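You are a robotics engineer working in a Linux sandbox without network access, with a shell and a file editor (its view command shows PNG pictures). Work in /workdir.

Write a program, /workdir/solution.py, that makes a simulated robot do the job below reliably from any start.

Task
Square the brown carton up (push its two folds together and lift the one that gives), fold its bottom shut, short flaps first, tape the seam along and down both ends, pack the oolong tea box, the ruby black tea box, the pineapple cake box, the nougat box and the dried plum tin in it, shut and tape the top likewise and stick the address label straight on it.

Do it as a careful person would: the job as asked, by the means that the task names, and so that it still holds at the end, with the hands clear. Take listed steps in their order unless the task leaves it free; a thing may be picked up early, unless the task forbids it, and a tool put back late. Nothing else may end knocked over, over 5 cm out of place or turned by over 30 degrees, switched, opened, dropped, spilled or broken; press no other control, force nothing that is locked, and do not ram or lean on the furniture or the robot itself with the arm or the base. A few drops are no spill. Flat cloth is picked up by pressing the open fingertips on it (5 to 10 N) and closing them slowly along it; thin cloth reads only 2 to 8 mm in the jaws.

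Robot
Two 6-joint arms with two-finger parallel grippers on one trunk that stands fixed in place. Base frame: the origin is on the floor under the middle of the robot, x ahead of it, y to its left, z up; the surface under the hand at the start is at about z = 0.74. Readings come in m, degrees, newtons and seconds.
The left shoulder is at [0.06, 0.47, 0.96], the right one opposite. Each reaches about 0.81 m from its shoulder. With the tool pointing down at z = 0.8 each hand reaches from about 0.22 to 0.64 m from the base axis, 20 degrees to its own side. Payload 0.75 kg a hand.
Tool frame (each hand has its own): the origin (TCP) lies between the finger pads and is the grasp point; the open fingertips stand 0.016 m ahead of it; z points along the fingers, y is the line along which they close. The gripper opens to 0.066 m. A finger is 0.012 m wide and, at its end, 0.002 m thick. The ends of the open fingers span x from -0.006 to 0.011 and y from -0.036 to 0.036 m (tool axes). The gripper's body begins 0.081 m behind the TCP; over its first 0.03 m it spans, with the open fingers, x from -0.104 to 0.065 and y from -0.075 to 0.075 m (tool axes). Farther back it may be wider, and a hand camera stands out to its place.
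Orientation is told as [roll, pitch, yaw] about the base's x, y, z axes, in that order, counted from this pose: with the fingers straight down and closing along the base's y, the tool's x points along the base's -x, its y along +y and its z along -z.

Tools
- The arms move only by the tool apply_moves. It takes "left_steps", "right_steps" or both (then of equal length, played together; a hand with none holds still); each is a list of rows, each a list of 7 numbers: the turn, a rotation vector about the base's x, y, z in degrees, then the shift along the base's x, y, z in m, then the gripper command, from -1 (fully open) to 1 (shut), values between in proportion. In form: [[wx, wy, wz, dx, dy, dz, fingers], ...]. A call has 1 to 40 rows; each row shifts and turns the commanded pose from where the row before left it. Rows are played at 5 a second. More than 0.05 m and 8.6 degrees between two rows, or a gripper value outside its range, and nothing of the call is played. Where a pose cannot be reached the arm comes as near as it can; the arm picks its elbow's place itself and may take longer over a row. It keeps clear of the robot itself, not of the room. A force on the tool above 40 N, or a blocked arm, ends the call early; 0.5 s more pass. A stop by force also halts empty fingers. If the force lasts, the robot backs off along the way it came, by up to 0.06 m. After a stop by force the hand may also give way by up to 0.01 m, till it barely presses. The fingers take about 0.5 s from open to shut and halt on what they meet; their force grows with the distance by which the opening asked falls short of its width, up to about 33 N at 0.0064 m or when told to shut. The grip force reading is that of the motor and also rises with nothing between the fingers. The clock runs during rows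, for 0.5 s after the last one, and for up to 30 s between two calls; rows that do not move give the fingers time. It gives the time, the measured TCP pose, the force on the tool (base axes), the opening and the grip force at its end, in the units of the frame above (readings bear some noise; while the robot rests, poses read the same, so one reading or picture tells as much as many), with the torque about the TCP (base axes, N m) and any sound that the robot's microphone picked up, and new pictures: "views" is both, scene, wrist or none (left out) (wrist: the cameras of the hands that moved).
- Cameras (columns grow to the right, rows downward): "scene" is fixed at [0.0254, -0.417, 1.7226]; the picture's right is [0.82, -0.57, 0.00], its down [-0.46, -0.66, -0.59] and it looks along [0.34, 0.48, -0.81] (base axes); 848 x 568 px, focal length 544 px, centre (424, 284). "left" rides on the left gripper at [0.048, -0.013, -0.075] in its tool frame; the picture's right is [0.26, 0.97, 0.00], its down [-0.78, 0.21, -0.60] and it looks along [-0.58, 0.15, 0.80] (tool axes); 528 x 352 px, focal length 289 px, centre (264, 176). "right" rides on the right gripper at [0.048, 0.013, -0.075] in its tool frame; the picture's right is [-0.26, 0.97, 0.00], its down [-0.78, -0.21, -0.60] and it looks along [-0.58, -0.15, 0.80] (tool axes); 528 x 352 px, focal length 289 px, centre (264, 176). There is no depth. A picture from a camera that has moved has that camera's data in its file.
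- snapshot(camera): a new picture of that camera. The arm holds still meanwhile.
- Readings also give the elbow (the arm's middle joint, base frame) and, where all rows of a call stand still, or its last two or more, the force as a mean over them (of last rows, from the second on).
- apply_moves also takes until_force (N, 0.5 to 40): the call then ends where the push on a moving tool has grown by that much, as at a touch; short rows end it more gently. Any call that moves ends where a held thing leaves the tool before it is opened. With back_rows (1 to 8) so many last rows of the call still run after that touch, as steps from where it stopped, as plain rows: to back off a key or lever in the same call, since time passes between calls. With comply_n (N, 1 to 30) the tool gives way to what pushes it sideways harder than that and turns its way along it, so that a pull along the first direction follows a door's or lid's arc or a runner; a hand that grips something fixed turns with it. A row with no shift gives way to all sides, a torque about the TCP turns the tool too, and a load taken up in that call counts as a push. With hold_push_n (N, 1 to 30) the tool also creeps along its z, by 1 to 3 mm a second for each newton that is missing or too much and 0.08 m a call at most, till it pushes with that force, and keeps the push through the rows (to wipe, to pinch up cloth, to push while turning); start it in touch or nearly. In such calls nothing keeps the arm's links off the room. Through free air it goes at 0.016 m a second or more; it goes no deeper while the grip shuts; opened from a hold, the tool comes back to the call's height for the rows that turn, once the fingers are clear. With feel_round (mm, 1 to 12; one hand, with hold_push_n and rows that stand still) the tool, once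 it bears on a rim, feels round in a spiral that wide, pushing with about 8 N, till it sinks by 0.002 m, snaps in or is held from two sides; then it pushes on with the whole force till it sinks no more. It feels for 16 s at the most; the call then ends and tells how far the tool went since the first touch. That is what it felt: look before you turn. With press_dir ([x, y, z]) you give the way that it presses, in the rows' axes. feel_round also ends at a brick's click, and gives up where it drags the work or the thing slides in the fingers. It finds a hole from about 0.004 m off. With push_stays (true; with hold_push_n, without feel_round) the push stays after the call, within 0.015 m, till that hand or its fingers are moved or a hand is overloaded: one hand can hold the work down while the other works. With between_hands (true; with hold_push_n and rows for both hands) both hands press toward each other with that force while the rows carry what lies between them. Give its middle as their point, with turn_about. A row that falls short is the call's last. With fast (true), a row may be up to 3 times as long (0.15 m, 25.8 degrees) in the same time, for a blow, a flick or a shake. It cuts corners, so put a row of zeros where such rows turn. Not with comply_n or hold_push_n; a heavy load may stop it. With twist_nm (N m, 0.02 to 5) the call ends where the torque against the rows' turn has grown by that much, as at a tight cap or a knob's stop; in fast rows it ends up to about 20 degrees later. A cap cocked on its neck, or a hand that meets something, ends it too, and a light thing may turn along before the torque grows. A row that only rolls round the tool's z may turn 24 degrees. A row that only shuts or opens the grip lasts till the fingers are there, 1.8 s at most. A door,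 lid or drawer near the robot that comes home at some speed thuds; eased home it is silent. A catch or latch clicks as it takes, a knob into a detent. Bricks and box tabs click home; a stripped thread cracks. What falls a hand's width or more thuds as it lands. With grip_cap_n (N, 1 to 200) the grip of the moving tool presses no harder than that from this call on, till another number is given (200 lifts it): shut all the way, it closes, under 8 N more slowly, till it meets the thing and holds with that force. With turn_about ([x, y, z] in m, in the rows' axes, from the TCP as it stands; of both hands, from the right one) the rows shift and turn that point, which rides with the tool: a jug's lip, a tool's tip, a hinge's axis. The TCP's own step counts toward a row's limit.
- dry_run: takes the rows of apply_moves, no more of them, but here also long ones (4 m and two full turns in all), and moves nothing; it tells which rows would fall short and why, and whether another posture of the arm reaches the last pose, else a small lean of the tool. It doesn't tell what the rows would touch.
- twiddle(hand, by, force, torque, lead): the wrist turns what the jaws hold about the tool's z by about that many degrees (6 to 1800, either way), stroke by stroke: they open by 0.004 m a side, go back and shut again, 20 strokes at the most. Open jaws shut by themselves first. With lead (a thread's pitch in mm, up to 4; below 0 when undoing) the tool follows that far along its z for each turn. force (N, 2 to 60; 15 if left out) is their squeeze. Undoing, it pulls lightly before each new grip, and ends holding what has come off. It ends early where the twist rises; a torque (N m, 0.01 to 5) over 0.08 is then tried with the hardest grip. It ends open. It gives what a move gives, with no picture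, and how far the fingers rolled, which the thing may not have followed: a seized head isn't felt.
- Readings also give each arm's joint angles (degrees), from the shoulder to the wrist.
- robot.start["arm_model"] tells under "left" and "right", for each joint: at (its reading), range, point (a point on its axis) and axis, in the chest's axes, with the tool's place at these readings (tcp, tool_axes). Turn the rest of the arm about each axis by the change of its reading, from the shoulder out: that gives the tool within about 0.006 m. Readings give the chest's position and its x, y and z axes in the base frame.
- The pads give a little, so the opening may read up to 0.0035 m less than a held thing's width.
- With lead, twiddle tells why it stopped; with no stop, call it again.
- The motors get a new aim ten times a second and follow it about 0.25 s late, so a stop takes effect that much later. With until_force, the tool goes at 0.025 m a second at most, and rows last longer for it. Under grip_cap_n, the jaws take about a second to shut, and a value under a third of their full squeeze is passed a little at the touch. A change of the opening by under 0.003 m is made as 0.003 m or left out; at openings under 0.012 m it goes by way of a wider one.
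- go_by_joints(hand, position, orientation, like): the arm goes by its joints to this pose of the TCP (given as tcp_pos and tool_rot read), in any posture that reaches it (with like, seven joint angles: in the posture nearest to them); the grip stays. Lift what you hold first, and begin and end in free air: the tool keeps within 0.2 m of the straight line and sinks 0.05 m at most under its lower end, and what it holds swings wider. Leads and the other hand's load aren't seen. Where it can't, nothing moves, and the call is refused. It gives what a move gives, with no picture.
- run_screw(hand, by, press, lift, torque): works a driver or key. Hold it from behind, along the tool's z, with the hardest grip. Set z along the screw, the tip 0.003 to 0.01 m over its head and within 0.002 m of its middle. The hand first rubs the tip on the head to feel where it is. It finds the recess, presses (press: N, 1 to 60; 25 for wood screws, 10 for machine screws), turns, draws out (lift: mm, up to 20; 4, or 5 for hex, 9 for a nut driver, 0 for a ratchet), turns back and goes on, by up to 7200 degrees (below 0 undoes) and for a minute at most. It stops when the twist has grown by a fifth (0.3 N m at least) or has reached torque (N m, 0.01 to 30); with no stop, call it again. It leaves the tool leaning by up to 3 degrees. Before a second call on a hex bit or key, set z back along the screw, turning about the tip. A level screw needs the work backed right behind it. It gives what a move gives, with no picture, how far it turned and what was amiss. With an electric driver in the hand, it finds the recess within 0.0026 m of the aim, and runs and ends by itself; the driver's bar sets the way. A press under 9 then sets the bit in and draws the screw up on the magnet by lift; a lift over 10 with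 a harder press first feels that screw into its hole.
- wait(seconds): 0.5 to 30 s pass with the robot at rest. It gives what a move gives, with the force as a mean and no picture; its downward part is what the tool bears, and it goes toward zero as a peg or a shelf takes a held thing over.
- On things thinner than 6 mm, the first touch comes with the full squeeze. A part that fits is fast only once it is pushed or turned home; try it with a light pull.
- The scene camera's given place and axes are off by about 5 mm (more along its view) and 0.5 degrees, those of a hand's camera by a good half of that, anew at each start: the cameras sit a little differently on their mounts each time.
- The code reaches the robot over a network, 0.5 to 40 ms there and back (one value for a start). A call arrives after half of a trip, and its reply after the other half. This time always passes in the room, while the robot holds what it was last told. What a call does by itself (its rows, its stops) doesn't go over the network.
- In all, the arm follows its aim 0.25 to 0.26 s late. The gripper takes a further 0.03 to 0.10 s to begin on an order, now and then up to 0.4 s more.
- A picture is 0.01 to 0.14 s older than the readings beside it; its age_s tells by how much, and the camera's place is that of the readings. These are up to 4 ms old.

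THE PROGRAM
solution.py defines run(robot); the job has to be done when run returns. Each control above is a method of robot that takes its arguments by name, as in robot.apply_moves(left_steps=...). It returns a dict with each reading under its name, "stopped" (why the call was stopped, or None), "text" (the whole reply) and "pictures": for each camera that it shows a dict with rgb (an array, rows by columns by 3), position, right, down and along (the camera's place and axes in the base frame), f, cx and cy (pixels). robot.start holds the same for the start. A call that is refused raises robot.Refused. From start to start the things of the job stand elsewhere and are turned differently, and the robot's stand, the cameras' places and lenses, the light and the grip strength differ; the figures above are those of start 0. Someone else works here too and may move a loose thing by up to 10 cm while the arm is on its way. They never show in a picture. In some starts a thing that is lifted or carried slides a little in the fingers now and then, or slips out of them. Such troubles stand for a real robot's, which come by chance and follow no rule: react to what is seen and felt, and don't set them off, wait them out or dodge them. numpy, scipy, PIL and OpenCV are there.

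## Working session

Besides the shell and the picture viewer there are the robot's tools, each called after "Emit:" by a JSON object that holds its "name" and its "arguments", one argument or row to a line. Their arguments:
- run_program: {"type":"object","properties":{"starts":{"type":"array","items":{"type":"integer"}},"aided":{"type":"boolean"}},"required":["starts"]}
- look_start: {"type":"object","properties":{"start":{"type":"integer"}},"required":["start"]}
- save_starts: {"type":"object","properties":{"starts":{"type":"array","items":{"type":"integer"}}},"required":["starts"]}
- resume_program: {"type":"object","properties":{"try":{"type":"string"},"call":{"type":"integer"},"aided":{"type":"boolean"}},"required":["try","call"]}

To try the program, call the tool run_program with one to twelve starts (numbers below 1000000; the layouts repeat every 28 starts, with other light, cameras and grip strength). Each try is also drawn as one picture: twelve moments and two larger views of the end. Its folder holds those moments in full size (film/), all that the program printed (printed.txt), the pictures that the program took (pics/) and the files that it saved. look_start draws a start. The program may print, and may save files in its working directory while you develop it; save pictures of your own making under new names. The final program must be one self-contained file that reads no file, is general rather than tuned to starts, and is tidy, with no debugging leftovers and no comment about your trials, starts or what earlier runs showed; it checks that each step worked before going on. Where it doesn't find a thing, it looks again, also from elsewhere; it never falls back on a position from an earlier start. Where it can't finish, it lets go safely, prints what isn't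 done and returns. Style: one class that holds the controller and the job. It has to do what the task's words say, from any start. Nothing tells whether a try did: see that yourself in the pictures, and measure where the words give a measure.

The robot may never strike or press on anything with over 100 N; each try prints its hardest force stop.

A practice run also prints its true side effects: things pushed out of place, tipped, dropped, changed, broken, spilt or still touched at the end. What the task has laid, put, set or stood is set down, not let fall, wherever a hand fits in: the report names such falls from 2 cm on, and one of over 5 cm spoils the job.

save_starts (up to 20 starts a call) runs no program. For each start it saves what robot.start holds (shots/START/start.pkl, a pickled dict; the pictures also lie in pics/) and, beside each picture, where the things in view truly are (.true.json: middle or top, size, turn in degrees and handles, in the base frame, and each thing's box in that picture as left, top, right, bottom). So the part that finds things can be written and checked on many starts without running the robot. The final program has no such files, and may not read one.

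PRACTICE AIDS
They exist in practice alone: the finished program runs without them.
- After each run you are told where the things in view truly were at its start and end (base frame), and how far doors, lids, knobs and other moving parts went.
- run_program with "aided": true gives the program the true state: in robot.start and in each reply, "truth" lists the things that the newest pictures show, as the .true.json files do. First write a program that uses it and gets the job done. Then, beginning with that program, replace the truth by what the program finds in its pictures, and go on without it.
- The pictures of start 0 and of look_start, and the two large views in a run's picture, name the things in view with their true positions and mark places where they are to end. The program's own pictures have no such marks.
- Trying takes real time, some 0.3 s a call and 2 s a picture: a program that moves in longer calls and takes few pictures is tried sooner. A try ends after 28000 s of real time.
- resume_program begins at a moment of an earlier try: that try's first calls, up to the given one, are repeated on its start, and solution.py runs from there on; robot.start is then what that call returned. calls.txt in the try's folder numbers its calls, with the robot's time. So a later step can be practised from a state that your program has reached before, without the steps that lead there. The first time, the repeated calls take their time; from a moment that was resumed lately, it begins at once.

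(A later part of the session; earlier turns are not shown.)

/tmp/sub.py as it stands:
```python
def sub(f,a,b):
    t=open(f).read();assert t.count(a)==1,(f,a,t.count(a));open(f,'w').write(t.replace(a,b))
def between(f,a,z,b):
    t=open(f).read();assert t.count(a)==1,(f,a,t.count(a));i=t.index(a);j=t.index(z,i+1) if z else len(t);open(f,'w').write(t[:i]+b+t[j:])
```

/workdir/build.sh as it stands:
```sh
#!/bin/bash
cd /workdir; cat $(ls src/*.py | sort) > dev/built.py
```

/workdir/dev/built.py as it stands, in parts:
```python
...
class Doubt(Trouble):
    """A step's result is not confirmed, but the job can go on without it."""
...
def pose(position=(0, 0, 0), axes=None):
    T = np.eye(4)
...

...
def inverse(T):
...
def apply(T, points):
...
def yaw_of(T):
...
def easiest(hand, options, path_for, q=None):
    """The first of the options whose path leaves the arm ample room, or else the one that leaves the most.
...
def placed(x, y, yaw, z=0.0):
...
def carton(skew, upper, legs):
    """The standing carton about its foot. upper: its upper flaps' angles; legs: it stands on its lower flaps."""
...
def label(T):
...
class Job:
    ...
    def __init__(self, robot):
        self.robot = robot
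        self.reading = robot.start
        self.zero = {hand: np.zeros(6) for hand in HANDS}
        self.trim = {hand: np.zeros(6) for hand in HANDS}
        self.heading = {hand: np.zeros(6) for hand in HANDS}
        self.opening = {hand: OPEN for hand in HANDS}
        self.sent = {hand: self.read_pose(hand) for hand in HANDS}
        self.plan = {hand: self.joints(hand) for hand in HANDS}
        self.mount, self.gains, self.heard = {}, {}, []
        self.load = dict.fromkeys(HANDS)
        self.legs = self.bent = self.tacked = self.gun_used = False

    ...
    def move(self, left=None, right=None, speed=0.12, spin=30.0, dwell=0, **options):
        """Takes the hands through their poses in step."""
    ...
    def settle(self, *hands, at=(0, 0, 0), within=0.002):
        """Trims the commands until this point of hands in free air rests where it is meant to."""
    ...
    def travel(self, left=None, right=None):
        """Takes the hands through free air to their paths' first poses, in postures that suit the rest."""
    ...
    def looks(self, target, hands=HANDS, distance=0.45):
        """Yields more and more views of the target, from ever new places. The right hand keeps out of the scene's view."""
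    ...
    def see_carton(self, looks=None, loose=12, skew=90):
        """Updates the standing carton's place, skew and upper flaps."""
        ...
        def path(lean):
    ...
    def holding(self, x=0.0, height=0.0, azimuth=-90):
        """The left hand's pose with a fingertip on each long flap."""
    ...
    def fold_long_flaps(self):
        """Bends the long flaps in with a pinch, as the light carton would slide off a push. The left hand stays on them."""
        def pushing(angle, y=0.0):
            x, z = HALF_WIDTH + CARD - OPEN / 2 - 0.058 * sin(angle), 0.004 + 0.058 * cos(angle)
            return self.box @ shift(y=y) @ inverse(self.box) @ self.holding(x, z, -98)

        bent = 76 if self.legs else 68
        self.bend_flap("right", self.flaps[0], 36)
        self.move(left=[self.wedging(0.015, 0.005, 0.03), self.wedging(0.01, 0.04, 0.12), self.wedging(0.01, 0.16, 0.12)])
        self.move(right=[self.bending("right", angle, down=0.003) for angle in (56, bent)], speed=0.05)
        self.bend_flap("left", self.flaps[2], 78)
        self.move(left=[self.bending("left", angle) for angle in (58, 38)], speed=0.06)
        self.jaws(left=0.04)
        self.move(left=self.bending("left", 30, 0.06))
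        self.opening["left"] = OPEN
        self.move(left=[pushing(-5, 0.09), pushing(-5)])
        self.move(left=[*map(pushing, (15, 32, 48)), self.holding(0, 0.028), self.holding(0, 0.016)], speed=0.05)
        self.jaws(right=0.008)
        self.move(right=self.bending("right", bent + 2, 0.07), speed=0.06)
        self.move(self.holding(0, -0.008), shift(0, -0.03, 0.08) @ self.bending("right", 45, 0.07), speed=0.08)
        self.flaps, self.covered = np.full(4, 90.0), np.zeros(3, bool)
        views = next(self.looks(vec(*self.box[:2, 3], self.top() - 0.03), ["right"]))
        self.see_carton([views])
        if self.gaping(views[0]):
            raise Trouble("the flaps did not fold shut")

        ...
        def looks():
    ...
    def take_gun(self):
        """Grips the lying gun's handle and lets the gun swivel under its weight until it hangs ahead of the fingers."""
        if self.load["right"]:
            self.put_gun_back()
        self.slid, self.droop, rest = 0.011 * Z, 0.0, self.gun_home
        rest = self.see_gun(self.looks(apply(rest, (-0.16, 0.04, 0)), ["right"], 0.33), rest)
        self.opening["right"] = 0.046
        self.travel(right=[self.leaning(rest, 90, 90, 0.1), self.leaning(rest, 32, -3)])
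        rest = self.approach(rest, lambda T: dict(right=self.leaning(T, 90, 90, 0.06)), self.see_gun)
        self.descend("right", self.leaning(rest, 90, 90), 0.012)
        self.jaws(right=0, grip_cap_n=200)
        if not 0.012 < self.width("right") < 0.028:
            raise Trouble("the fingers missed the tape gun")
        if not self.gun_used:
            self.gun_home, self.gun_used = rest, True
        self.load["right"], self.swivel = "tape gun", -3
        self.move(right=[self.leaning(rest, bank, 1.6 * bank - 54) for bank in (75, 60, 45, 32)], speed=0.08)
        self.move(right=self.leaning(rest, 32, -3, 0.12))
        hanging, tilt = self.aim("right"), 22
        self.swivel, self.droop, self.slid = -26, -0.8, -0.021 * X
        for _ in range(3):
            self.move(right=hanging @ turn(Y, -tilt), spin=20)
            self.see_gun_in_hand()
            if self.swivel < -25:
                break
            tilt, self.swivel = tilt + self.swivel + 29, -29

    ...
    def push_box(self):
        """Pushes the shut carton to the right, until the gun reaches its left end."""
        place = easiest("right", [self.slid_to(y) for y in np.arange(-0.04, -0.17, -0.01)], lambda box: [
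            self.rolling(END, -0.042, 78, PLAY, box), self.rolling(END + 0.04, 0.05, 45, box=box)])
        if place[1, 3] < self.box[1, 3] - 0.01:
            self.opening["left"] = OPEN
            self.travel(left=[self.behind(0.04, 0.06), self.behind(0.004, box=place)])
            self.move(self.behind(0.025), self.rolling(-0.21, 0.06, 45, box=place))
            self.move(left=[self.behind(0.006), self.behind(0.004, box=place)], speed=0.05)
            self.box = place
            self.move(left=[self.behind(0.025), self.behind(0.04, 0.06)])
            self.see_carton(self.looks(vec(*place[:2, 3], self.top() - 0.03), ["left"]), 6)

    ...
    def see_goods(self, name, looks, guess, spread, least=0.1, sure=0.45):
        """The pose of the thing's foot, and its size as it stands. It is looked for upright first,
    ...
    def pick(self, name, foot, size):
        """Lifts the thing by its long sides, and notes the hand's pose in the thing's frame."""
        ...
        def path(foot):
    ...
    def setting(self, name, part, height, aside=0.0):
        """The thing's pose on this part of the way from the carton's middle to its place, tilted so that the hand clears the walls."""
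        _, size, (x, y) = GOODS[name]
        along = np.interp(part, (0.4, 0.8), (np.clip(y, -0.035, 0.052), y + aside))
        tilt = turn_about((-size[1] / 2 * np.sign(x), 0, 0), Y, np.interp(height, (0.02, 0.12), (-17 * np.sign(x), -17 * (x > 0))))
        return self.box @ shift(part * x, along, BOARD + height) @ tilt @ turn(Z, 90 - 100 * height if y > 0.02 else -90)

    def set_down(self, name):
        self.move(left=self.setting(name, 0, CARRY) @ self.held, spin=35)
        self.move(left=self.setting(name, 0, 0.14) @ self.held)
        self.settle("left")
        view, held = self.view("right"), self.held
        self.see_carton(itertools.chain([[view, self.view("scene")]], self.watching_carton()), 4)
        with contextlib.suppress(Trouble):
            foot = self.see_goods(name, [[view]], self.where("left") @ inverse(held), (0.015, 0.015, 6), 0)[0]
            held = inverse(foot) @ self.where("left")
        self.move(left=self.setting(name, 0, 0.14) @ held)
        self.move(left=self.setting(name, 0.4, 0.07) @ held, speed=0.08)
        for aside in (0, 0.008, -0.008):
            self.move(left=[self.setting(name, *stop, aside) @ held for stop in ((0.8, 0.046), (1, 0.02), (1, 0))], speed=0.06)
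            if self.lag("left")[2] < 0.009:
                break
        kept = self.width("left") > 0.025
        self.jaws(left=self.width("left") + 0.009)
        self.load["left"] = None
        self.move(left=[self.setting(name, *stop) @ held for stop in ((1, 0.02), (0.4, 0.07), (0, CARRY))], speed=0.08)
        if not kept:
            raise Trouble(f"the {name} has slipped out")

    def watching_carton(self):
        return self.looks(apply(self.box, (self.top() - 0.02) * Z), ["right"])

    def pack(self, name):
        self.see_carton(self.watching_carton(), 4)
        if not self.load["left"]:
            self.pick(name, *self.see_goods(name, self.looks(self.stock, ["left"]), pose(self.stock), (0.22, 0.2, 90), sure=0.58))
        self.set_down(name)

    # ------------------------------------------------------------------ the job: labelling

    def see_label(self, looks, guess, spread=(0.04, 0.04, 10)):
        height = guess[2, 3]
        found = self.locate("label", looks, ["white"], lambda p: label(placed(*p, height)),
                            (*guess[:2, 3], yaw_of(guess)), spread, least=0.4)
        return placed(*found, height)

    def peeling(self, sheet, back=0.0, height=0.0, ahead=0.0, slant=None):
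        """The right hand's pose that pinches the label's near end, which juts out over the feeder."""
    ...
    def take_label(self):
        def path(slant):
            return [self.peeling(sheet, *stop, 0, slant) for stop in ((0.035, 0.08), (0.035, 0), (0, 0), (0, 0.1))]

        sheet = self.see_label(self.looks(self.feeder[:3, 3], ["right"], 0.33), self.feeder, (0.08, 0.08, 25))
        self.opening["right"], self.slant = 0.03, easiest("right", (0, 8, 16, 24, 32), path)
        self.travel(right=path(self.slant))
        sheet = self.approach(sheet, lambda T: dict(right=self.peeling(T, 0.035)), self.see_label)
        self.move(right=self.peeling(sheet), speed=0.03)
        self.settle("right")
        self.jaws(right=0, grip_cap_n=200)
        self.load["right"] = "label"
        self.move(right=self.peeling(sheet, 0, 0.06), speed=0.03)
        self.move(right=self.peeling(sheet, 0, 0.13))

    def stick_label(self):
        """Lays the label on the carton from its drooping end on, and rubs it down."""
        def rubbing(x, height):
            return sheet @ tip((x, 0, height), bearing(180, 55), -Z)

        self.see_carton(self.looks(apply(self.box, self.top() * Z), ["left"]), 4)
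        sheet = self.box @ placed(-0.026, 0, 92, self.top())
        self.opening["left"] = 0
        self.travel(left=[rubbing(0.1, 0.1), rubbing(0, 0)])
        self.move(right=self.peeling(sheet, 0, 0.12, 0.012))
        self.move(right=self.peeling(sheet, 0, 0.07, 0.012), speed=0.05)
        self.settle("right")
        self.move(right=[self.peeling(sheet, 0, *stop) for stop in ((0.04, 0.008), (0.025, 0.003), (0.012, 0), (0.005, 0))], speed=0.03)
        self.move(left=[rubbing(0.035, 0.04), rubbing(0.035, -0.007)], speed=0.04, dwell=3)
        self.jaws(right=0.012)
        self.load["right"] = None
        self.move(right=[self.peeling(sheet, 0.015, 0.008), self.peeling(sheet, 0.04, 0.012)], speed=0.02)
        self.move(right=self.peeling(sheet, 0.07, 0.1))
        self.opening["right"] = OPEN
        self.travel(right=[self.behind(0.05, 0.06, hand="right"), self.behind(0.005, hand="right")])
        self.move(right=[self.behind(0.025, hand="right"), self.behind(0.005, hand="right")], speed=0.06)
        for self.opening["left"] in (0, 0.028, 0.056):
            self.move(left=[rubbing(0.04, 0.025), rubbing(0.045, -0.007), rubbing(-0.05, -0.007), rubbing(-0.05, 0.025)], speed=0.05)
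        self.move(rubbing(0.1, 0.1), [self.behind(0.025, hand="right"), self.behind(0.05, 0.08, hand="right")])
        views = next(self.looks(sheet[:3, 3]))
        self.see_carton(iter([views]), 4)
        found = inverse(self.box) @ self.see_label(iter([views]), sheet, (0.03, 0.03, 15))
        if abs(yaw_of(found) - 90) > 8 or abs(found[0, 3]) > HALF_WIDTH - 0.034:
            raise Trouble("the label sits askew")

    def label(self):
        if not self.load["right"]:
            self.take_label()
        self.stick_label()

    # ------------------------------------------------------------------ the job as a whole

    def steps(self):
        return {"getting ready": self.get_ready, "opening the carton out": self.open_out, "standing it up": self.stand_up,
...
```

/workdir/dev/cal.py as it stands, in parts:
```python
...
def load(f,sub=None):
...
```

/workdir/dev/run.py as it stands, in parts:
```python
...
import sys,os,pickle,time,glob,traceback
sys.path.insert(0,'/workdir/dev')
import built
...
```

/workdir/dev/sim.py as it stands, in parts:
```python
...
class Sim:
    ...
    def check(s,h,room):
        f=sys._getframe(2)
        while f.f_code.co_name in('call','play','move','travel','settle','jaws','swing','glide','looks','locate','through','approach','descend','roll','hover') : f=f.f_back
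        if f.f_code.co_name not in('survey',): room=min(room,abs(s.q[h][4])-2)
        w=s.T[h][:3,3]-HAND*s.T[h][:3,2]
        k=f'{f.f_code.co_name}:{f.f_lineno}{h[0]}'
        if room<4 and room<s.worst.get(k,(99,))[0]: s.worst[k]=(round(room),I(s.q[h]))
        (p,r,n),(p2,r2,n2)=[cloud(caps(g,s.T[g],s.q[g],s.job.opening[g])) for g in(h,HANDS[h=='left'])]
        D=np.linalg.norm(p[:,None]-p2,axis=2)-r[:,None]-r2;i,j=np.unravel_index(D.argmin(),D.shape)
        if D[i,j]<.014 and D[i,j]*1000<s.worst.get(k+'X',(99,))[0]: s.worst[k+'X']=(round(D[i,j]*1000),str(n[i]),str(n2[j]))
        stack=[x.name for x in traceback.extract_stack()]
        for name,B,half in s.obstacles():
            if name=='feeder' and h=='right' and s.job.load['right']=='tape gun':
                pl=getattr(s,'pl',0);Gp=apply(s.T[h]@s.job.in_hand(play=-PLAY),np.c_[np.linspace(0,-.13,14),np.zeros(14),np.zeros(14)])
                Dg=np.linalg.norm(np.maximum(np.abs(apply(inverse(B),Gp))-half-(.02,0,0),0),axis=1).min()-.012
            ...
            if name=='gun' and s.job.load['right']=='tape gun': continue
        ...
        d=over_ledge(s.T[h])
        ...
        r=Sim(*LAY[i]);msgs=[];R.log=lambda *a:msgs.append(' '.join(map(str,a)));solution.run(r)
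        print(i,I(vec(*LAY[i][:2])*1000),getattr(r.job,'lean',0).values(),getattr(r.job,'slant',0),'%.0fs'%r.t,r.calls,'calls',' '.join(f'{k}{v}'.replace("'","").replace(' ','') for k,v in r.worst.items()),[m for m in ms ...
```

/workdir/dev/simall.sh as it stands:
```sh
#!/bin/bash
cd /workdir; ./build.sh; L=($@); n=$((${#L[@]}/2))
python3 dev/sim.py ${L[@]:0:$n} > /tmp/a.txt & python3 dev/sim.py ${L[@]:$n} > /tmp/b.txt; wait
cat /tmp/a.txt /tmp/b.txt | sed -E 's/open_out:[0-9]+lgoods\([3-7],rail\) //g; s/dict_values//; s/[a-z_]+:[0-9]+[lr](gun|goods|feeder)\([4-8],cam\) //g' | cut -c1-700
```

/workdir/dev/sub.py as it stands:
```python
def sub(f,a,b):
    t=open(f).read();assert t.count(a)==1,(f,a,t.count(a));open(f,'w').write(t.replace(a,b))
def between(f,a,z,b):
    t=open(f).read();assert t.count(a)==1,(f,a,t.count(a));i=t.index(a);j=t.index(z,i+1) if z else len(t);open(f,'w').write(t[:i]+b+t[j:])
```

```bash
cd /workdir && cat > /tmp/e.py <<'E'
import sys;sys.path.insert(0,'/workdir/dev')
from sub import *
A,C,D,E,F,G=['/workdir/src/'+n+'.py' for n in('a_head','c_ctl','d_square','e_fold','f_pack','g_work')]
sub(E,'bent = 76 if self.legs else 68','bent = 76 if self.legs else 63')
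sub(E,'for angle in (56, bent)], speed','for angle in (52, bent)], speed')
sub(E,'self.holding(0, 0.028), self.holding(0, 0.016)], speed','self.holding(0, 0.032), self.holding(0, 0.005 + 0.045 * cos(bent))], speed')
sub(E,'np.arange(-0.04, -0.17, -0.01)','np.arange(-0.04, -0.17, -0.005)')
sub(E,'''            if self.swivel < -25:
                break
            tilt, self.swivel = tilt + self.swivel + 29, -29''','''            if self.swivel < -27.5:
                break
            tilt, self.swivel = tilt + self.swivel + 31, -31''')
sub(E,'''tilt = self.aim("right"), 22
        self.swivel, self.droop, self.slid = -26,''','''tilt = self.aim("right"), 24
        self.swivel, self.droop, self.slid = -28,''')
sub(F,'''(np.clip(y, -0.035, 0.052), y + aside))''','''(np.clip(y, -0.035, 0.052), y + aside)) + max(0, height - 0.14)''')
sub(F,'''        sheet = self.see_label(self.looks(self.feeder''','''        def clear_of_gun(slant):
            handle = apply(self.gun_home, np.linspace((-0.29, 0.03, 0), (0, 0, 0), 30))
            return all(np.linalg.norm((handle - apply(T, -0.08 * Z))[:, :2], axis=1).min() > 0.05 for T in path(slant))

        sheet = self.see_label(self.looks(self.feeder''')
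sub(F,'''        self.opening["right"], self.slant = 0.03, easiest("right", (0, 8, 16, 24, 32), path)
''','''        self.opening["right"] = 0.03
        self.slant = easiest("right", list(filter(clear_of_gun, (0, -8, 8, -16, 16, 24, 32))) or [-24], path)
''')
sub(F,'''        sheet = self.box @ placed(-0.026, 0, 92, self.top())
''','''        sheet = easiest("right", [self.box @ placed(x, 0, 92, self.top()) for x in (-0.026, -0.016, -0.006)],
                        lambda place: [self.peeling(place, 0.04, 0.005)])
''')
E
python3 /tmp/e.py; dev/simall.sh 4 8 13 14 16 18 20 22 23 24 26 27
```

```text
4 (470,5) ([44, 40]) -16 878s 403 calls set_down:1452l(2,(-56,66,33,-24,77,36)) set_down:1456l(2,(-56,67,33,-24,75,37)) set_down:1458l(2,(-56,66,33,-24,77,36)) ['# trying again: the right hand cannot reach', '#   line [1553, 1538, 1514, 652]', '# trying again: the right hand cannot reach', '#   line [1553, 1538, 1514, 652]', '# trying again: the right hand cannot reach', '#   line [1553, 1538, 1514, 652]', "FAILED labelled Trouble('the right hand cannot reach') line [1553, 1538, 1514, 652]"] 10 swings 
8 (420,155) ([28, 40]) 16 890s 395 calls stand_up:988lP(1,(297,73,849)) close:1322rGF(16,(362,-241,805)) tape_right_end:1229rGF(19,(362,-237,806)) [] 6 swings 
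13 (420,155) ([28, 40]) -24 887s 403 calls stand_up:988lP(1,(297,73,849)) quarter_turn:1354rgun(-7,cam) quarter_turn:1355rgun(-7,cam) fold_long_flaps:1096rgun(6,rail) fold_long_flaps:1104rgun(6,rail) fold_long_flaps:1105rgun(6,rail) ['# trying again: the right hand cannot reach', '#   line [1553, 1538, 1514, 652]', '# trying again: the right hand cannot reach', '#   line [1553, 1538, 1514, 652]', '# trying again: the right hand cannot reach', '#   line [1553, 1538, 1514, 652]', "FAILED labelled Trouble('the right hand cannot reach') line [1553, 1538, 1514, 652]"] 10 swings 
14 (470,169) ([28, 40]) 0 887s 395 calls quarter_turn:1354rgun(3,cam) quarter_turn:1355rgun(3,cam) close:1322rGF(18,(362,-241,805)) [] 6 swings 
16 (420,205) ([52, 40]) -8 915s 418 calls see_lying_carton:870r(4,(49,36,35,6,101,-49)) quarter_turn:1354rgun(-7,cam) quarter_turn:1355rgun(-7,cam) quarter_turn:1351rgun(6,stalk) close:1322rGF(-12,(362,-241,805)) tape_right_end:1229rGF(-10,(362,-237,806)) stick_label:1514r(-1,(62,16,117,-176,25,89)) stick_label:1515r(-2,(62,20,118,-177,30,90)) withdraw:757r(-2,(62,23,118,-177,33,91)) withdraw:759r(1,(62,7,114,-174,16,87)) ['# trying again: the right hand cannot reach', '#   line [1553, 1538, 1517, 652]', '# trying again: the right hand cannot reach', '#   line [1553, 1538, 1517, 652]', '# trying again: the right hand cannot reach', '#   line [1553, 1538, 1517, 652]', "FAILED labelled Trouble
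18 (420,55) ([28, 40]) 32 886s 395 calls stand_up:988lP(1,(297,-27,849)) [] 6 swings 
20 (420,155) ([28, 40]) -8 886s 403 calls open_out:947lgoods(-1,finger) stand_up:988lP(1,(297,73,849)) quarter_turn:1354rgun(-7,cam) quarter_turn:1355rgun(-7,cam) fold_long_flaps:1096rgun(6,rail) fold_long_flaps:1104rgun(6,rail) fold_long_flaps:1105rgun(6,rail) ['# trying again: the right hand cannot reach', '#   line [1553, 1538, 1514, 652]', '# trying again: the right hand cannot reach', '#   line [1553, 1538, 1514, 652]', '# trying again: the right hand cannot reach', '#   line [1553, 1538, 1514, 652]', "FAILED labelled Trouble('the right hand cannot reach') line [1553, 1538, 1514, 652]"] 10 swings 
22 (470,155) ([28, 40]) -8 885s 403 calls ['# trying again: the right hand cannot reach', '#   line [1553, 1538, 1514, 652]', '# trying again: the right hand cannot reach', '#   line [1553, 1538, 1514, 652]', '# trying again: the right hand cannot reach', '#   line [1553, 1538, 1514, 652]', "FAILED labelled Trouble('the right hand cannot reach') line [1553, 1538, 1514, 652]"] 10 swings 
23 (420,205) ([52, 40]) 8 895s 401 calls see_lying_carton:870r(4,(49,36,35,6,101,-49)) open_out:929rgun(4,finger) open_out:930rgun(0,finger) open_out:932rgun(1,finger) quarter_turn:1354rgun(-7,cam) quarter_turn:1355rgun(-7,cam) quarter_turn:1351rgun(0,finger) quarter_turn:1353rgun(1,finger) fold_long_flaps:1096rgun(5,rail) fold_long_flaps:1104rgun(5,rail) fold_long_flaps:1105rgun(5,rail) close:1322rGF(-4,(362,-241,805)) tape_right_end:1229rGF(-1,(362,-237,806)) stick_label:1525rgun(0,finger) stick_label:1528rgun(0,finger) [] 7 swings 
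24 (420,155) ([28, 40]) 32 890s 395 calls stand_up:988lP(1,(297,73,849)) close:1322rGF(15,(362,-241,805)) tape_right_end:1229rGF(17,(362,-237,806)) [] 6 swings 
26 (470,205) ([52, 40]) 0 885s 395 calls [] 7 swings 
27 (470,205) ([52, 40]) -24 890s 404 calls ['# trying again: the right hand cannot reach', '#   line [1553, 1538, 1514, 652]', '# trying again: the right hand cannot reach', '#   line [1553, 1538, 1514, 652]', '# trying again: the right hand cannot reach', '#   line [1553, 1538, 1514, 652]', "FAILED labelled Trouble('the right hand cannot reach') line [1553, 1538, 1514, 652]"] 12 swings 
```

```bash
cd /workdir && cat > /tmp/e.py <<'E'
import sys;sys.path.insert(0,'/workdir/dev')
from sub import *
A,C,D,E,F,G=['/workdir/src/'+n+'.py' for n in('a_head','c_ctl','d_square','e_fold','f_pack','g_work')]
between(F,'''        sheet = easiest("right", [self.box @ placed(x, 0, 92''','''        self.move(left=[rubbing(0.035, 0.04)''','''        sheet = easiest("right", [self.box @ placed(x, 0, 92, self.top()) for x in (-0.026, -0.016, -0.006)], laying)
        self.opening["left"], path = 0, laying(sheet)
        self.travel([rubbing(0.1, 0.1), rubbing(0, 0)], path)
        self.move(right=path[1], speed=0.05)
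        self.settle("right")
        self.move(right=path[2:6], speed=0.03)
''')
sub(F,'''        self.see_carton(self.looks(apply(self.box, self.top() * Z), ["left"]), 4)
        sheet = easiest''','''        def laying(place):
            stops = ((0, 0.12, 0.012), (0, 0.07, 0.012), (0, 0.04, 0.008), (0, 0.025, 0.003), (0, 0.012), (0, 0.005),
                     (0.015, 0.008), (0.04, 0.012), (0.07, 0.1))
            return [self.peeling(place, *stop) for stop in stops]

        self.see_carton(self.looks(apply(self.box, self.top() * Z), ["left"]), 4)
        sheet = easiest''')
sub(F,'''        self.move(right=[self.peeling(sheet, 0.015, 0.008), self.peeling(sheet, 0.04, 0.012)], speed=0.02)
        self.move(right=self.peeling(sheet, 0.07, 0.1))
''','''        self.move(right=path[6:8], speed=0.02)
        self.move(right=path[8])
''')
sub('/workdir/dev/sim.py',"r.calls,'calls'","r.calls,'calls',r.stick,")
sub('/workdir/dev/sim.py',"        k=f'{f.f_code.co_name}:{f.f_lineno}{h[0]}'","        k=f'{f.f_code.co_name}:{f.f_lineno}{h[0]}'\n        if 'stick' in k and h=='right' and s.job.load[h]: s.stick=I(s.q[h])")
sub('/workdir/dev/sim.py',"s.d=d\n","s.d=d;s.stick=''\n")
sub('/workdir/dev/sim.py',"r.stick,,","r.stick,")
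E
python3 /tmp/e.py; dev/simall.sh 4 13 16 20 22 26 27 18 | sed -E 's/(quarter_turn|fold_long_flaps|stand_up|see_lying_carton):[^ ]* //g'
```

```text
4 (470,5) ([44, 40]) -16 881s 395 calls (51,30,129,-21,-52,-77) set_down:1452l(2,(-56,66,33,-24,77,36)) set_down:1456l(2,(-56,67,33,-24,75,37)) set_down:1458l(2,(-56,66,33,-24,77,36)) [] 6 swings 
13 (420,155) ([28, 40]) -24 890s 395 calls (50,33,121,146,51,112) [] 7 swings 
16 (420,205) ([52, 40]) -8 900s 402 calls (61,33,120,1,-45,-88) close:1322rGF(-12,(362,-241,805)) tape_right_end:1229rGF(-10,(362,-237,806)) [] 8 swings 
20 (420,155) ([28, 40]) -8 889s 395 calls (60,31,124,-1,-47,-87) open_out:947lgoods(-1,finger) [] 6 swings 
22 (470,155) ([28, 40]) -8 888s 395 calls (60,31,124,-1,-47,-87) [] 6 swings 
26 (470,205) ([52, 40]) 0 883s 394 calls (66,33,119,-161,45,81) [] 7 swings 
27 (470,205) ([52, 40]) -24 888s 395 calls (52,34,117,147,49,113) [] 8 swings 
18 (420,55) ([28, 40]) 32 882s 394 calls (77,40,106,-109,60,46) [] 6 swings 
```

```bash
cd /workdir && cat > /tmp/e.py <<'E'
import sys;sys.path.insert(0,'/workdir/dev')
from sub import *
A,C,D,E,F,G=['/workdir/src/'+n+'.py' for n in('a_head','c_ctl','d_square','e_fold','f_pack','g_work')]
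between(F,'''        for aside in (0, 0.008, -0.008):''','''        kept = ''','''        for aside in (0, 0.008, -0.008):
            self.move(left=[self.setting(name, *stop, aside) @ held for stop in ((0.8, 0.046), (1, 0.022))], speed=0.06)
            if self.lag("left")[2] < 0.009:
                self.move(left=self.setting(name, 1, 0, aside) @ held, speed=0.06)
            if self.lag("left")[2] < 0.009:
                break
''')
sub(F,'((1, 0.02), (0.4, 0.07), (0, CARRY))','((1, 0.022), (0.4, 0.07), (0, 0.14), (0, CARRY))')
between(F,'    def pack(self','    # ------------------------------------------------------------------ the job: labelling','''    def find_goods(self, name):
        """Looks for the thing on its board, and else round the carton."""
        for around in (self.stock, vec(*self.box[:2, 3], BOARD)):
            with contextlib.suppress(Trouble):
                return self.see_goods(name, self.looks(around, ["left"]), pose(around), (0.22, 0.22, 90), sure=0.58)
        raise Doubt(f"the {name} is not to be seen")

    def pack(self, name):
        self.see_carton(self.watching_carton(), 4)
        if not self.load["left"]:
            foot, size = self.find_goods(name)
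            if np.all(np.abs((inverse(self.box) @ foot)[:2, 3]) < (HALF_WIDTH, HALF_LENGTH)):
                return
            self.pick(name, foot, size)
        self.set_down(name)

''')
between(F,'''        views = next(self.looks(sheet[:3, 3]))''',None,'''        self.label_place = sheet

    def check_label(self):
        place, self.label_place = self.label_place, None
        self.see_carton(self.looks(place[:3, 3]), 4)
        found = inverse(self.box) @ self.see_label(self.looks(place[:3, 3]), place, (0.03, 0.03, 15))
        self.label_place = place
        if abs(yaw_of(found) - 90) > 8 or abs(found[0, 3]) > HALF_WIDTH - 0.034:
            raise Doubt("the label sits askew")
''')
between(G,'    def label(self)','    # ----','''    def label(self):
        if self.label_place is None:
            if not self.load["right"]:
                self.take_label()
            self.stick_label()
        self.check_label()

''')
sub(C,"        self.load = dict.fromkeys(HANDS)\n","        self.load, self.label_place = dict.fromkeys(HANDS), None\n")
E
python3 /tmp/e.py; dev/simall.sh 0 4
```

```text
0 (470,155) ([28, 40]) 0 889s 401 calls (65,31,123,-164,47,83) [] 6 swings 
4 (470,5) ([44, 40]) -16 886s 402 calls (51,30,129,-21,-52,-77) set_down:1452l(2,(-56,65,34,-24,77,36)) set_down:1454l(2,(-56,66,34,-24,76,36)) set_down:1458l(2,(-56,67,33,-24,75,37)) set_down:1460l(2,(-56,66,34,-24,76,36)) [] 6 swings 
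```

Emit:
{"name": "run_program", "arguments": {
  "starts": [1,2,3,4,5,8,9,13,15,16,24,27],
  "aided": true
}}

```text
start 1: the program ran to its end; ended at 1041 s after 782 calls; force stops 0; side effects: none; picture: runs/096_start1/film.png
truly, at the start (base frame, m): brown carton middle [0.423, 0.102, 0.742], turned -90.0 degrees; oolong tea box middle [0.517, 0.412, 0.766], turned -102.0 degrees; brown carton inside top [0.378, 0.103, 0.818], turned -90.0 degrees; ruby black tea box middle [0.498, 0.32, 0.766], turned -102.0 degrees; pineapple cake box middle [0.406, 0.434, 0.764], turned -102.0 degrees; nougat box middle [0.387, 0.342, 0.764], turned -102.0 degrees; dried plum tin middle [0.302, 0.408, 0.766], turned -102.0 degrees; address label middle [0.444, -0.442, 0.815], turned -74.0 degrees; white parts board middle [0.411, 0.385, 0.743], turned -102.0 degrees; brown carton back bottom flap middle [0.333, -0.047, 0.751], turned to 0.0 degrees (shut 90.0, open 0.0); brown carton right bottom flap middle [0.337, -0.082, 0.744], turned to -0.0 degrees (shut 90.0, open 0.0); brown carton left bottom flap middle [0.338, 0.138, 0.748], turned to 0.0 degrees (shut 90.0, open 0.0); brown carton back wall middle [0.422, -0.047, 0.751], turned to 178.0 degrees (shut 90.0, open 0.0); brown carton front bottom flap middle [0.334, 0.103, 0.742], turned to 0.0 degrees (shut 90.0, open 0.0); brown carton left wall middle [0.423, 0.138, 0.748], turned to 2.0 degrees (shut 90.0, open 0.0); brown carton right wall middle [0.422, -0.083, 0.744], turned to 2.0 degrees (shut 90.0, open 0.0)
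truly, at the end (base frame, m): brown carton middle [0.453, 0.043, 0.792], turned -86.0 degrees; address label middle [0.352, 0.036, 0.845], turned 4.0 degrees; brown carton left top flap middle [0.37, 0.114, 0.839], turned to 90.0 degrees (shut 90.0, open 0.0); brown carton right top flap middle [0.383, -0.033, 0.839], turned to 90.0 degrees (shut 90.0, open 0.0); brown carton back top flap middle [0.338, 0.04, 0.843], turned to 90.3 degrees (shut 90.0, open 0.0); brown carton right wall middle [0.384, -0.071, 0.792], turned to 91.8 degrees (shut 90.0, open 0.0); brown carton left wall middle [0.368, 0.152, 0.792], turned to 91.8 degrees (shut 90.0, open 0.0); brown carton front top flap middle [0.415, 0.041, 0.843], turned to 90.1 degrees (shut 90.0, open 0.0); brown carton back wall middle [0.3, 0.037, 0.792], turned to 88.2 degrees (shut 90.0, open 0.0); red tape gun middle [0.411, -0.251, 0.769], turned 15.0 degrees
truly, parts that move: brown carton back bottom flap turns from 90 (shut) to 0 (open) degrees: 0 at the start, -7 to 90.3 on the way, 90 at the end; brown carton right bottom flap turns from 90 (shut) to 0 (open) degrees: -0 at the start, -6.1 to 133.5 on the way, 89.7 at the end; brown carton left bottom flap turns from 90 (shut) to 0 (open) degrees: 0 at the start, -5.5 to 134.3 on the way, 89.7 at the end; brown carton back wall turns from 90 (shut) to 0 (open) degrees: 178 at the start, 45 to 178 on the way, 88.2 at the end; brown carton front bottom flap turns from 90 (shut) to 0 (open) degrees: 0 at the start, -2.5 to 90.3 on the way, 90 at the end; brown carton left wall turns from 90 (shut) to 0 (open) degrees: 2 at the start, 2 to 135 on the way, 91.8 at the end; brown carton right wall turns from 90 (shut) to 0 (open) degrees: 2 at the start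, 2 to 135 on the way, 91.8 at the end; brown carton right top flap turns from 90 (shut) to 0 (open) degrees: -0 at the start, -98.2 to 133.6 on the way, 90 at the end

start 2: the program ran to its end; ended at 998 s after 774 calls; force stops 0; side effects: none; picture: runs/096_start2/film.png
truly, at the start (base frame, m): brown carton middle [0.47, 0.155, 0.742], turned -90.0 degrees; oolong tea box middle [0.55, 0.479, 0.766], turned -91.0 degrees; brown carton inside top [0.425, 0.155, 0.818], turned -90.0 degrees; ruby black tea box middle [0.548, 0.385, 0.766], turned -91.0 degrees; pineapple cake box middle [0.437, 0.481, 0.764], turned -91.0 degrees; nougat box middle [0.435, 0.387, 0.764], turned -91.0 degrees; dried plum tin middle [0.339, 0.435, 0.766], turned -91.0 degrees; address label middle [0.437, -0.394, 0.815], turned -74.0 degrees; brown carton back bottom flap middle [0.381, 0.005, 0.751], turned to 0.0 degrees (shut 90.0, open 0.0); brown carton front bottom flap middle [0.381, 0.155, 0.742], turned to 0.0 degrees (shut 90.0, open 0.0); brown carton left bottom flap middle [0.385, 0.19, 0.748], turned to 0.0 degrees (shut 90.0, open 0.0); brown carton back wall middle [0.47, 0.005, 0.751], turned to 178.0 degrees (shut 90.0, open 0.0); brown carton right wall middle [0.47, -0.03, 0.744], turned to 2.0 degrees (shut 90.0, open 0.0); brown carton left wall middle [0.47, 0.19, 0.748], turned to 2.0 degrees (shut 90.0, open 0.0); brown carton back top flap middle [0.559, 0.005, 0.751], turned to 0.0 degrees (shut 90.0, open 0.0); white parts board middle [0.451, 0.433, 0.743], turned -91.0 degrees
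truly, at the end (base frame, m): brown carton middle [0.47, 0.034, 0.792], turned -88.0 degrees; address label middle [0.367, 0.035, 0.845], turned 2.0 degrees; brown carton right top flap middle [0.397, -0.04, 0.839], turned to 90.0 degrees (shut 90.0, open 0.0); brown carton left top flap middle [0.389, 0.107, 0.839], turned to 90.0 degrees (shut 90.0, open 0.0); brown carton back top flap middle [0.354, 0.035, 0.843], turned to 90.3 degrees (shut 90.0, open 0.0); brown carton right wall middle [0.397, -0.078, 0.792], turned to 91.8 degrees (shut 90.0, open 0.0); brown carton front top flap middle [0.431, 0.033, 0.843], turned to 89.8 degrees (shut 90.0, open 0.0); brown carton left wall middle [0.389, 0.145, 0.792], turned to 91.8 degrees (shut 90.0, open 0.0); brown carton back wall middle [0.316, 0.033, 0.792], turned to 88.2 degrees (shut 90.0, open 0.0); red tape gun middle [0.453, -0.21, 0.769], turned 10.0 degrees; label feeder middle [0.462, -0.387, 0.777], turned -74.0 degrees
truly, parts that move: brown carton back bottom flap turns from 90 (shut) to 0 (open) degrees: 0 at the start, -7.8 to 90 on the way, 90 at the end; brown carton front bottom flap turns from 90 (shut) to 0 (open) degrees: 0 at the start, -0.2 to 90.3 on the way, 90 at the end; brown carton left bottom flap turns from 90 (shut) to 0 (open) degrees: 0 at the start, -5.6 to 133.8 on the way, 89.7 at the end; brown carton back wall turns from 90 (shut) to 0 (open) degrees: 178 at the start, 45 to 178 on the way, 88.2 at the end; brown carton right wall turns from 90 (shut) to 0 (open) degrees: 2 at the start, 2 to 135 on the way, 91.8 at the end; brown carton left wall turns from 90 (shut) to 0 (open) degrees: 2 at the start, 2 to 135 on the way, 91.8 at the end; brown carton back top flap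 turns from 90 (shut) to 0 (open) degrees: 0 at the start, -104 to 90.3 on the way, 90.3 at the end; brown carton right bottom flap turns from 90 (shut) to 0 (open) degrees: -0 at the start, -6.1 to 133 on the way, 89.7 at the end

start 3: the program ran to its end; ended at 1161 s after 910 calls; force stops 0; side effects: none; picture: runs/096_start3/film.png
truly, at the start (base frame, m): brown carton middle [0.473, 0.102, 0.742], turned -89.0 degrees; oolong tea box middle [0.566, 0.381, 0.766], turned -96.0 degrees; brown carton inside top [0.428, 0.101, 0.818], turned -89.0 degrees; ruby black tea box middle [0.555, 0.288, 0.766], turned -96.0 degrees; pineapple cake box middle [0.454, 0.394, 0.764], turned -96.0 degrees; nougat box middle [0.443, 0.301, 0.764], turned -96.0 degrees; dried plum tin middle [0.352, 0.358, 0.766], turned -96.0 degrees; address label middle [0.415, -0.431, 0.815], turned -102.0 degrees; brown carton back bottom flap middle [0.386, -0.05, 0.751], turned to 0.0 degrees (shut 90.0, open 0.0); brown carton front bottom flap middle [0.384, 0.1, 0.742], turned to 0.0 degrees (shut 90.0, open 0.0); brown carton left bottom flap middle [0.387, 0.135, 0.748], turned to 0.0 degrees (shut 90.0, open 0.0); brown carton back wall middle [0.475, -0.048, 0.751], turned to 178.0 degrees (shut 90.0, open 0.0); brown carton left wall middle [0.472, 0.137, 0.748], turned to 2.0 degrees (shut 90.0, open 0.0); white parts board middle [0.463, 0.346, 0.743], turned -96.0 degrees; brown carton back top flap middle [0.564, -0.047, 0.751], turned to 0.0 degrees (shut 90.0, open 0.0); brown carton front top flap middle [0.562, 0.103, 0.742], turned to 0.0 degrees (shut 90.0, open 0.0)
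truly, at the end (base frame, m): brown carton middle [0.453, 0.03, 0.792], turned -88.0 degrees; address label middle [0.354, 0.031, 0.845], turned 3.0 degrees; brown carton right top flap middle [0.381, -0.044, 0.839], turned to 90.0 degrees (shut 90.0, open 0.0); brown carton left top flap middle [0.372, 0.103, 0.839], turned to 90.0 degrees (shut 90.0, open 0.0); brown carton back top flap middle [0.337, 0.03, 0.843], turned to 90.3 degrees (shut 90.0, open 0.0); brown carton right wall middle [0.381, -0.082, 0.792], turned to 91.8 degrees (shut 90.0, open 0.0); brown carton front top flap middle [0.415, 0.029, 0.843], turned to 89.8 degrees (shut 90.0, open 0.0); brown carton left wall middle [0.371, 0.141, 0.792], turned to 91.8 degrees (shut 90.0, open 0.0); brown carton back wall middle [0.299, 0.028, 0.792], turned to 88.2 degrees (shut 90.0, open 0.0); red tape gun middle [0.438, -0.251, 0.769], turned 8.0 degrees
truly, parts that move: brown carton back bottom flap turns from 90 (shut) to 0 (open) degrees: 0 at the start, -5.9 to 90.3 on the way, 90 at the end; brown carton front bottom flap turns from 90 (shut) to 0 (open) degrees: 0 at the start, -0.7 to 90.3 on the way, 90 at the end; brown carton left bottom flap turns from 90 (shut) to 0 (open) degrees: 0 at the start, 0 to 134.5 on the way, 89.7 at the end; brown carton back wall turns from 90 (shut) to 0 (open) degrees: 178 at the start, 45 to 178 on the way, 88.2 at the end; brown carton left wall turns from 90 (shut) to 0 (open) degrees: 2 at the start, 2 to 135 on the way, 91.8 at the end; brown carton back top flap turns from 90 (shut) to 0 (open) degrees: 0 at the start, -102.6 to 90.3 on the way, 90.3 at the end; brown carton front top flap turns from 90 (shut) to 0 (open) degrees: 0 at the start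, -94.7 to 90.2 on the way, 89.8 at the end; brown carton right bottom flap turns from 90 (shut) to 0 (open) degrees: -0 at the start, -7.2 to 129 on the way, 89.7 at the end

start 4: the program ran to its end; ended at 640 s after 464 calls; force stops 3, the hardest at 71 N; side effects: parcel oolong is still touched; parcel cake is still touched; parcel front top is still touched; picture: runs/096_start4/film.png
truly, at the start (base frame, m): brown carton middle [0.47, 0.005, 0.742], turned -90.0 degrees; oolong tea box middle [0.558, 0.325, 0.766], turned -77.0 degrees; brown carton inside top [0.425, 0.005, 0.818], turned -90.0 degrees; ruby black tea box middle [0.578, 0.233, 0.766], turned -77.0 degrees; pineapple cake box middle [0.447, 0.3, 0.764], turned -77.0 degrees; nougat box middle [0.468, 0.208, 0.764], turned -77.0 degrees; dried plum tin middle [0.363, 0.233, 0.766], turned -77.0 degrees; address label middle [0.474, -0.527, 0.815], turned -101.0 degrees; brown carton back bottom flap middle [0.381, -0.145, 0.751], turned to 0.0 degrees (shut 90.0, open 0.0); white parts board middle [0.472, 0.258, 0.743], turned -77.0 degrees; brown carton back wall middle [0.47, -0.145, 0.751], turned to 178.0 degrees (shut 90.0, open 0.0); brown carton front bottom flap middle [0.381, 0.005, 0.742], turned to 0.0 degrees (shut 90.0, open 0.0); brown carton left bottom flap middle [0.385, 0.04, 0.748], turned to 0.0 degrees (shut 90.0, open 0.0); brown carton left wall middle [0.47, 0.04, 0.748], turned to 2.0 degrees (shut 90.0, open 0.0); brown carton back top flap middle [0.559, -0.145, 0.751], turned to 0.0 degrees (shut 90.0, open 0.0); brown carton left top flap middle [0.555, 0.04, 0.748], turned to 0.0 degrees (shut 90.0, open 0.0)
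truly, at the end (base frame, m): brown carton middle [0.474, -0.025, 0.792], turned -93.0 degrees; oolong tea box middle [0.429, -0.074, 0.768], turned 174.0 degrees; ruby black tea box middle [0.436, 0.031, 0.766], turned 0.0 degrees; pineapple cake box middle [0.414, -0.018, 0.802], turned 179.0 degrees; nougat box middle [0.452, 0.235, 0.764], turned -85.0 degrees; dried plum tin middle [0.351, 0.272, 0.766], turned -85.0 degrees; address label middle [0.474, -0.527, 0.815], turned -101.0 degrees; brown carton front bottom flap middle [0.436, -0.023, 0.742], turned to 90.0 degrees (shut 90.0, open 0.0); brown carton back bottom flap middle [0.359, -0.013, 0.742], turned to 90.0 degrees (shut 90.0, open 0.0); brown carton right bottom flap middle [0.395, -0.092, 0.745], turned to 89.7 degrees (shut 90.0, open 0.0); brown carton back wall middle [0.321, -0.011, 0.792], turned to 87.6 degrees (shut 90.0, open 0.0); brown carton left bottom flap middle [0.4, 0.056, 0.745], turned to 89.7 degrees (shut 90.0, open 0.0); brown carton right wall middle [0.392, -0.13, 0.792], turned to 92.4 degrees (shut 90.0, open 0.0); brown carton front top flap middle [0.506, -0.027, 0.864], turned to -56.7 degrees (shut 90.0, open 0.0); brown carton left wall middle [0.404, 0.094, 0.792], turned to 92.4 degrees (shut 90.0, open 0.0); brown carton back top flap middle [0.29, -0.009, 0.865], turned to -55.8 degrees (shut 90.0, open 0.0)
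truly, parts that move: brown carton back bottom flap turns from 90 (shut) to 0 (open) degrees: 0 at the start, -7.9 to 90.3 on the way, 90 at the end; brown carton back wall turns from 90 (shut) to 0 (open) degrees: 178 at the start, 45 to 178 on the way, 87.6 at the end; brown carton front bottom flap turns from 90 (shut) to 0 (open) degrees: 0 at the start, -0.8 to 90.3 on the way, 90 at the end; brown carton left bottom flap turns from 90 (shut) to 0 (open) degrees: 0 at the start, -6.5 to 133.9 on the way, 89.7 at the end; brown carton left wall turns from 90 (shut) to 0 (open) degrees: 2 at the start, 2 to 135 on the way, 92.4 at the end; brown carton back top flap turns from 90 (shut) to 0 (open) degrees: 0 at the start, -105.7 to 3.6 on the way, -55.8 at the end; brown carton left top flap turns from 90 (shut) to 0 (open) degrees: 0 at the start, -100.5 to 1.4 on the way, -53.5 at the end; brown carton right bottom flap turns from 90 (shut) to 0 (open) degrees: -0 at the start, -3.2 to 133.2 on the way, 89.7 at the end

start 5: the program ran to its end; ended at 1039 s after 801 calls; force stops 0; side effects: none; picture: runs/096_start5/film.png
truly, at the start (base frame, m): brown carton middle [0.47, 0.105, 0.742], turned -90.0 degrees; oolong tea box middle [0.563, 0.392, 0.766], turned -86.0 degrees; brown carton inside top [0.425, 0.105, 0.818], turned -90.0 degrees; ruby black tea box middle [0.569, 0.298, 0.766], turned -86.0 degrees; pineapple cake box middle [0.45, 0.384, 0.764], turned -86.0 degrees; nougat box middle [0.457, 0.29, 0.764], turned -86.0 degrees; dried plum tin middle [0.357, 0.331, 0.766], turned -86.0 degrees; address label middle [0.463, -0.428, 0.815], turned -103.0 degrees; brown carton back bottom flap middle [0.381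, -0.045, 0.751], turned to 0.0 degrees (shut 90.0, open 0.0); white parts board middle [0.468, 0.338, 0.743], turned -86.0 degrees; brown carton right bottom flap middle [0.385, -0.08, 0.744], turned to -0.0 degrees (shut 90.0, open 0.0); brown carton front bottom flap middle [0.381, 0.105, 0.742], turned to 0.0 degrees (shut 90.0, open 0.0); brown carton back wall middle [0.47, -0.045, 0.751], turned to 178.0 degrees (shut 90.0, open 0.0); brown carton left bottom flap middle [0.385, 0.14, 0.748], turned to 0.0 degrees (shut 90.0, open 0.0); brown carton right wall middle [0.47, -0.08, 0.744], turned to 2.0 degrees (shut 90.0, open 0.0); brown carton left wall middle [0.47, 0.14, 0.748], turned to 2.0 degrees (shut 90.0, open 0.0)
truly, at the end (base frame, m): brown carton middle [0.46, 0.038, 0.792], turned -87.0 degrees; address label middle [0.358, 0.037, 0.845], turned 4.0 degrees; brown carton right top flap middle [0.388, -0.037, 0.839], turned to 90.0 degrees (shut 90.0, open 0.0); brown carton left top flap middle [0.378, 0.11, 0.839], turned to 90.0 degrees (shut 90.0, open 0.0); brown carton back top flap middle [0.344, 0.037, 0.843], turned to 90.3 degrees (shut 90.0, open 0.0); brown carton right wall middle [0.389, -0.075, 0.792], turned to 91.8 degrees (shut 90.0, open 0.0); brown carton front top flap middle [0.422, 0.036, 0.843], turned to 90.1 degrees (shut 90.0, open 0.0); brown carton left wall middle [0.377, 0.148, 0.792], turned to 91.8 degrees (shut 90.0, open 0.0); brown carton back wall middle [0.306, 0.035, 0.792], turned to 88.2 degrees (shut 90.0, open 0.0); red tape gun middle [0.474, -0.257, 0.769], turned 9.0 degrees
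truly, parts that move: brown carton back bottom flap turns from 90 (shut) to 0 (open) degrees: 0 at the start, -7.3 to 90.3 on the way, 90 at the end; brown carton right bottom flap turns from 90 (shut) to 0 (open) degrees: -0 at the start, -4.7 to 133.1 on the way, 89.7 at the end; brown carton front bottom flap turns from 90 (shut) to 0 (open) degrees: 0 at the start, 0 to 90.3 on the way, 90 at the end; brown carton back wall turns from 90 (shut) to 0 (open) degrees: 178 at the start, 45 to 178 on the way, 88.2 at the end; brown carton left bottom flap turns from 90 (shut) to 0 (open) degrees: 0 at the start, -1.6 to 134.3 on the way, 89.7 at the end; brown carton right wall turns from 90 (shut) to 0 (open) degrees: 2 at the start, 2 to 135 on the way, 91.8 at the end; brown carton left wall turns from 90 (shut) to 0 (open) degrees: 2 at the start, 2 to 135 on the way, 91.8 at the end; brown carton left top flap turns from 90 (shut) to 0 (open) degrees: 0 at the start, -99.8 to 133.8 on the way, 90 at the end

start 8: the program ran to its end; ended at 1189 s after 929 calls; force stops 0; side effects: none; picture: runs/096_start8/film.png
truly, at the start (base frame, m): brown carton middle [0.42, 0.155, 0.742], turned -90.0 degrees; oolong tea box middle [0.516, 0.434, 0.766], turned -99.0 degrees; brown carton inside top [0.375, 0.155, 0.818], turned -90.0 degrees; ruby black tea box middle [0.502, 0.341, 0.766], turned -99.0 degrees; pineapple cake box middle [0.404, 0.451, 0.764], turned -99.0 degrees; nougat box middle [0.39, 0.358, 0.764], turned -99.0 degrees; dried plum tin middle [0.301, 0.419, 0.766], turned -99.0 degrees; address label middle [0.356, -0.391, 0.815], turned -87.0 degrees; brown carton back bottom flap middle [0.331, 0.005, 0.751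], turned to 0.0 degrees (shut 90.0, open 0.0); brown carton right bottom flap middle [0.335, -0.03, 0.744], turned to -0.0 degrees (shut 90.0, open 0.0); brown carton back wall middle [0.42, 0.005, 0.751], turned to 178.0 degrees (shut 90.0, open 0.0); brown carton right wall middle [0.42, -0.03, 0.744], turned to 2.0 degrees (shut 90.0, open 0.0); brown carton front bottom flap middle [0.331, 0.155, 0.742], turned to 0.0 degrees (shut 90.0, open 0.0); brown carton left bottom flap middle [0.335, 0.19, 0.748], turned to 0.0 degrees (shut 90.0, open 0.0); brown carton back top flap middle [0.509, 0.005, 0.751], turned to 0.0 degrees (shut 90.0, open 0.0); brown carton right top flap middle [0.505, -0.03, 0.744], turned to -0.0 degrees (shut 90.0, open 0.0)
truly, at the end (base frame, m): brown carton middle [0.465, 0.041, 0.792], turned -87.0 degrees; nougat box middle [0.39, 0.358, 0.764], turned -99.0 degrees; address label middle [0.363, 0.04, 0.845], turned 4.0 degrees; brown carton right top flap middle [0.393, -0.034, 0.839], turned to 90.0 degrees (shut 90.0, open 0.0); brown carton left top flap middle [0.383, 0.113, 0.839], turned to 90.0 degrees (shut 90.0, open 0.0); brown carton back top flap middle [0.349, 0.04, 0.843], turned to 90.3 degrees (shut 90.0, open 0.0); brown carton right wall middle [0.393, -0.072, 0.792], turned to 91.8 degrees (shut 90.0, open 0.0); brown carton front top flap middle [0.427, 0.039, 0.843], turned to 90.1 degrees (shut 90.0, open 0.0); brown carton left wall middle [0.383, 0.151, 0.792], turned to 91.8 degrees (shut 90.0, open 0.0); brown carton back wall middle [0.311, 0.038, 0.792], turned to 88.2 degrees (shut 90.0, open 0.0); red tape gun middle [0.425, -0.199, 0.769], turned 11.0 degrees; label feeder middle [0.382, -0.39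, 0.777], turned -87.0 degrees
truly, parts that move: brown carton back bottom flap turns from 90 (shut) to 0 (open) degrees: 0 at the start, -7.1 to 90.3 on the way, 90 at the end; brown carton right bottom flap turns from 90 (shut) to 0 (open) degrees: -0 at the start, -3.8 to 132.9 on the way, 89.7 at the end; brown carton back wall turns from 90 (shut) to 0 (open) degrees: 178 at the start, 45 to 178 on the way, 88.2 at the end; brown carton right wall turns from 90 (shut) to 0 (open) degrees: 2 at the start, 2 to 135 on the way, 91.8 at the end; brown carton front bottom flap turns from 90 (shut) to 0 (open) degrees: 0 at the start, -0.3 to 90.3 on the way, 90 at the end; brown carton left bottom flap turns from 90 (shut) to 0 (open) degrees: 0 at the start, -0.2 to 133.7 on the way, 89.7 at the end; brown carton back top flap turns from 90 (shut) to 0 (open) degrees: 0 at the start, -102.5 to 90.3 on the way, 90.3 at the end; brown carton right top flap turns from 90 (shut) to 0 (open) degrees: -0 at the start, -97.8 to 133.8 on the way, 90 at the end

start 9: the program ran to its end; ended at 1100 s after 881 calls; force stops 0; side effects: parcel label is still touched; picture: runs/096_start9/film.png
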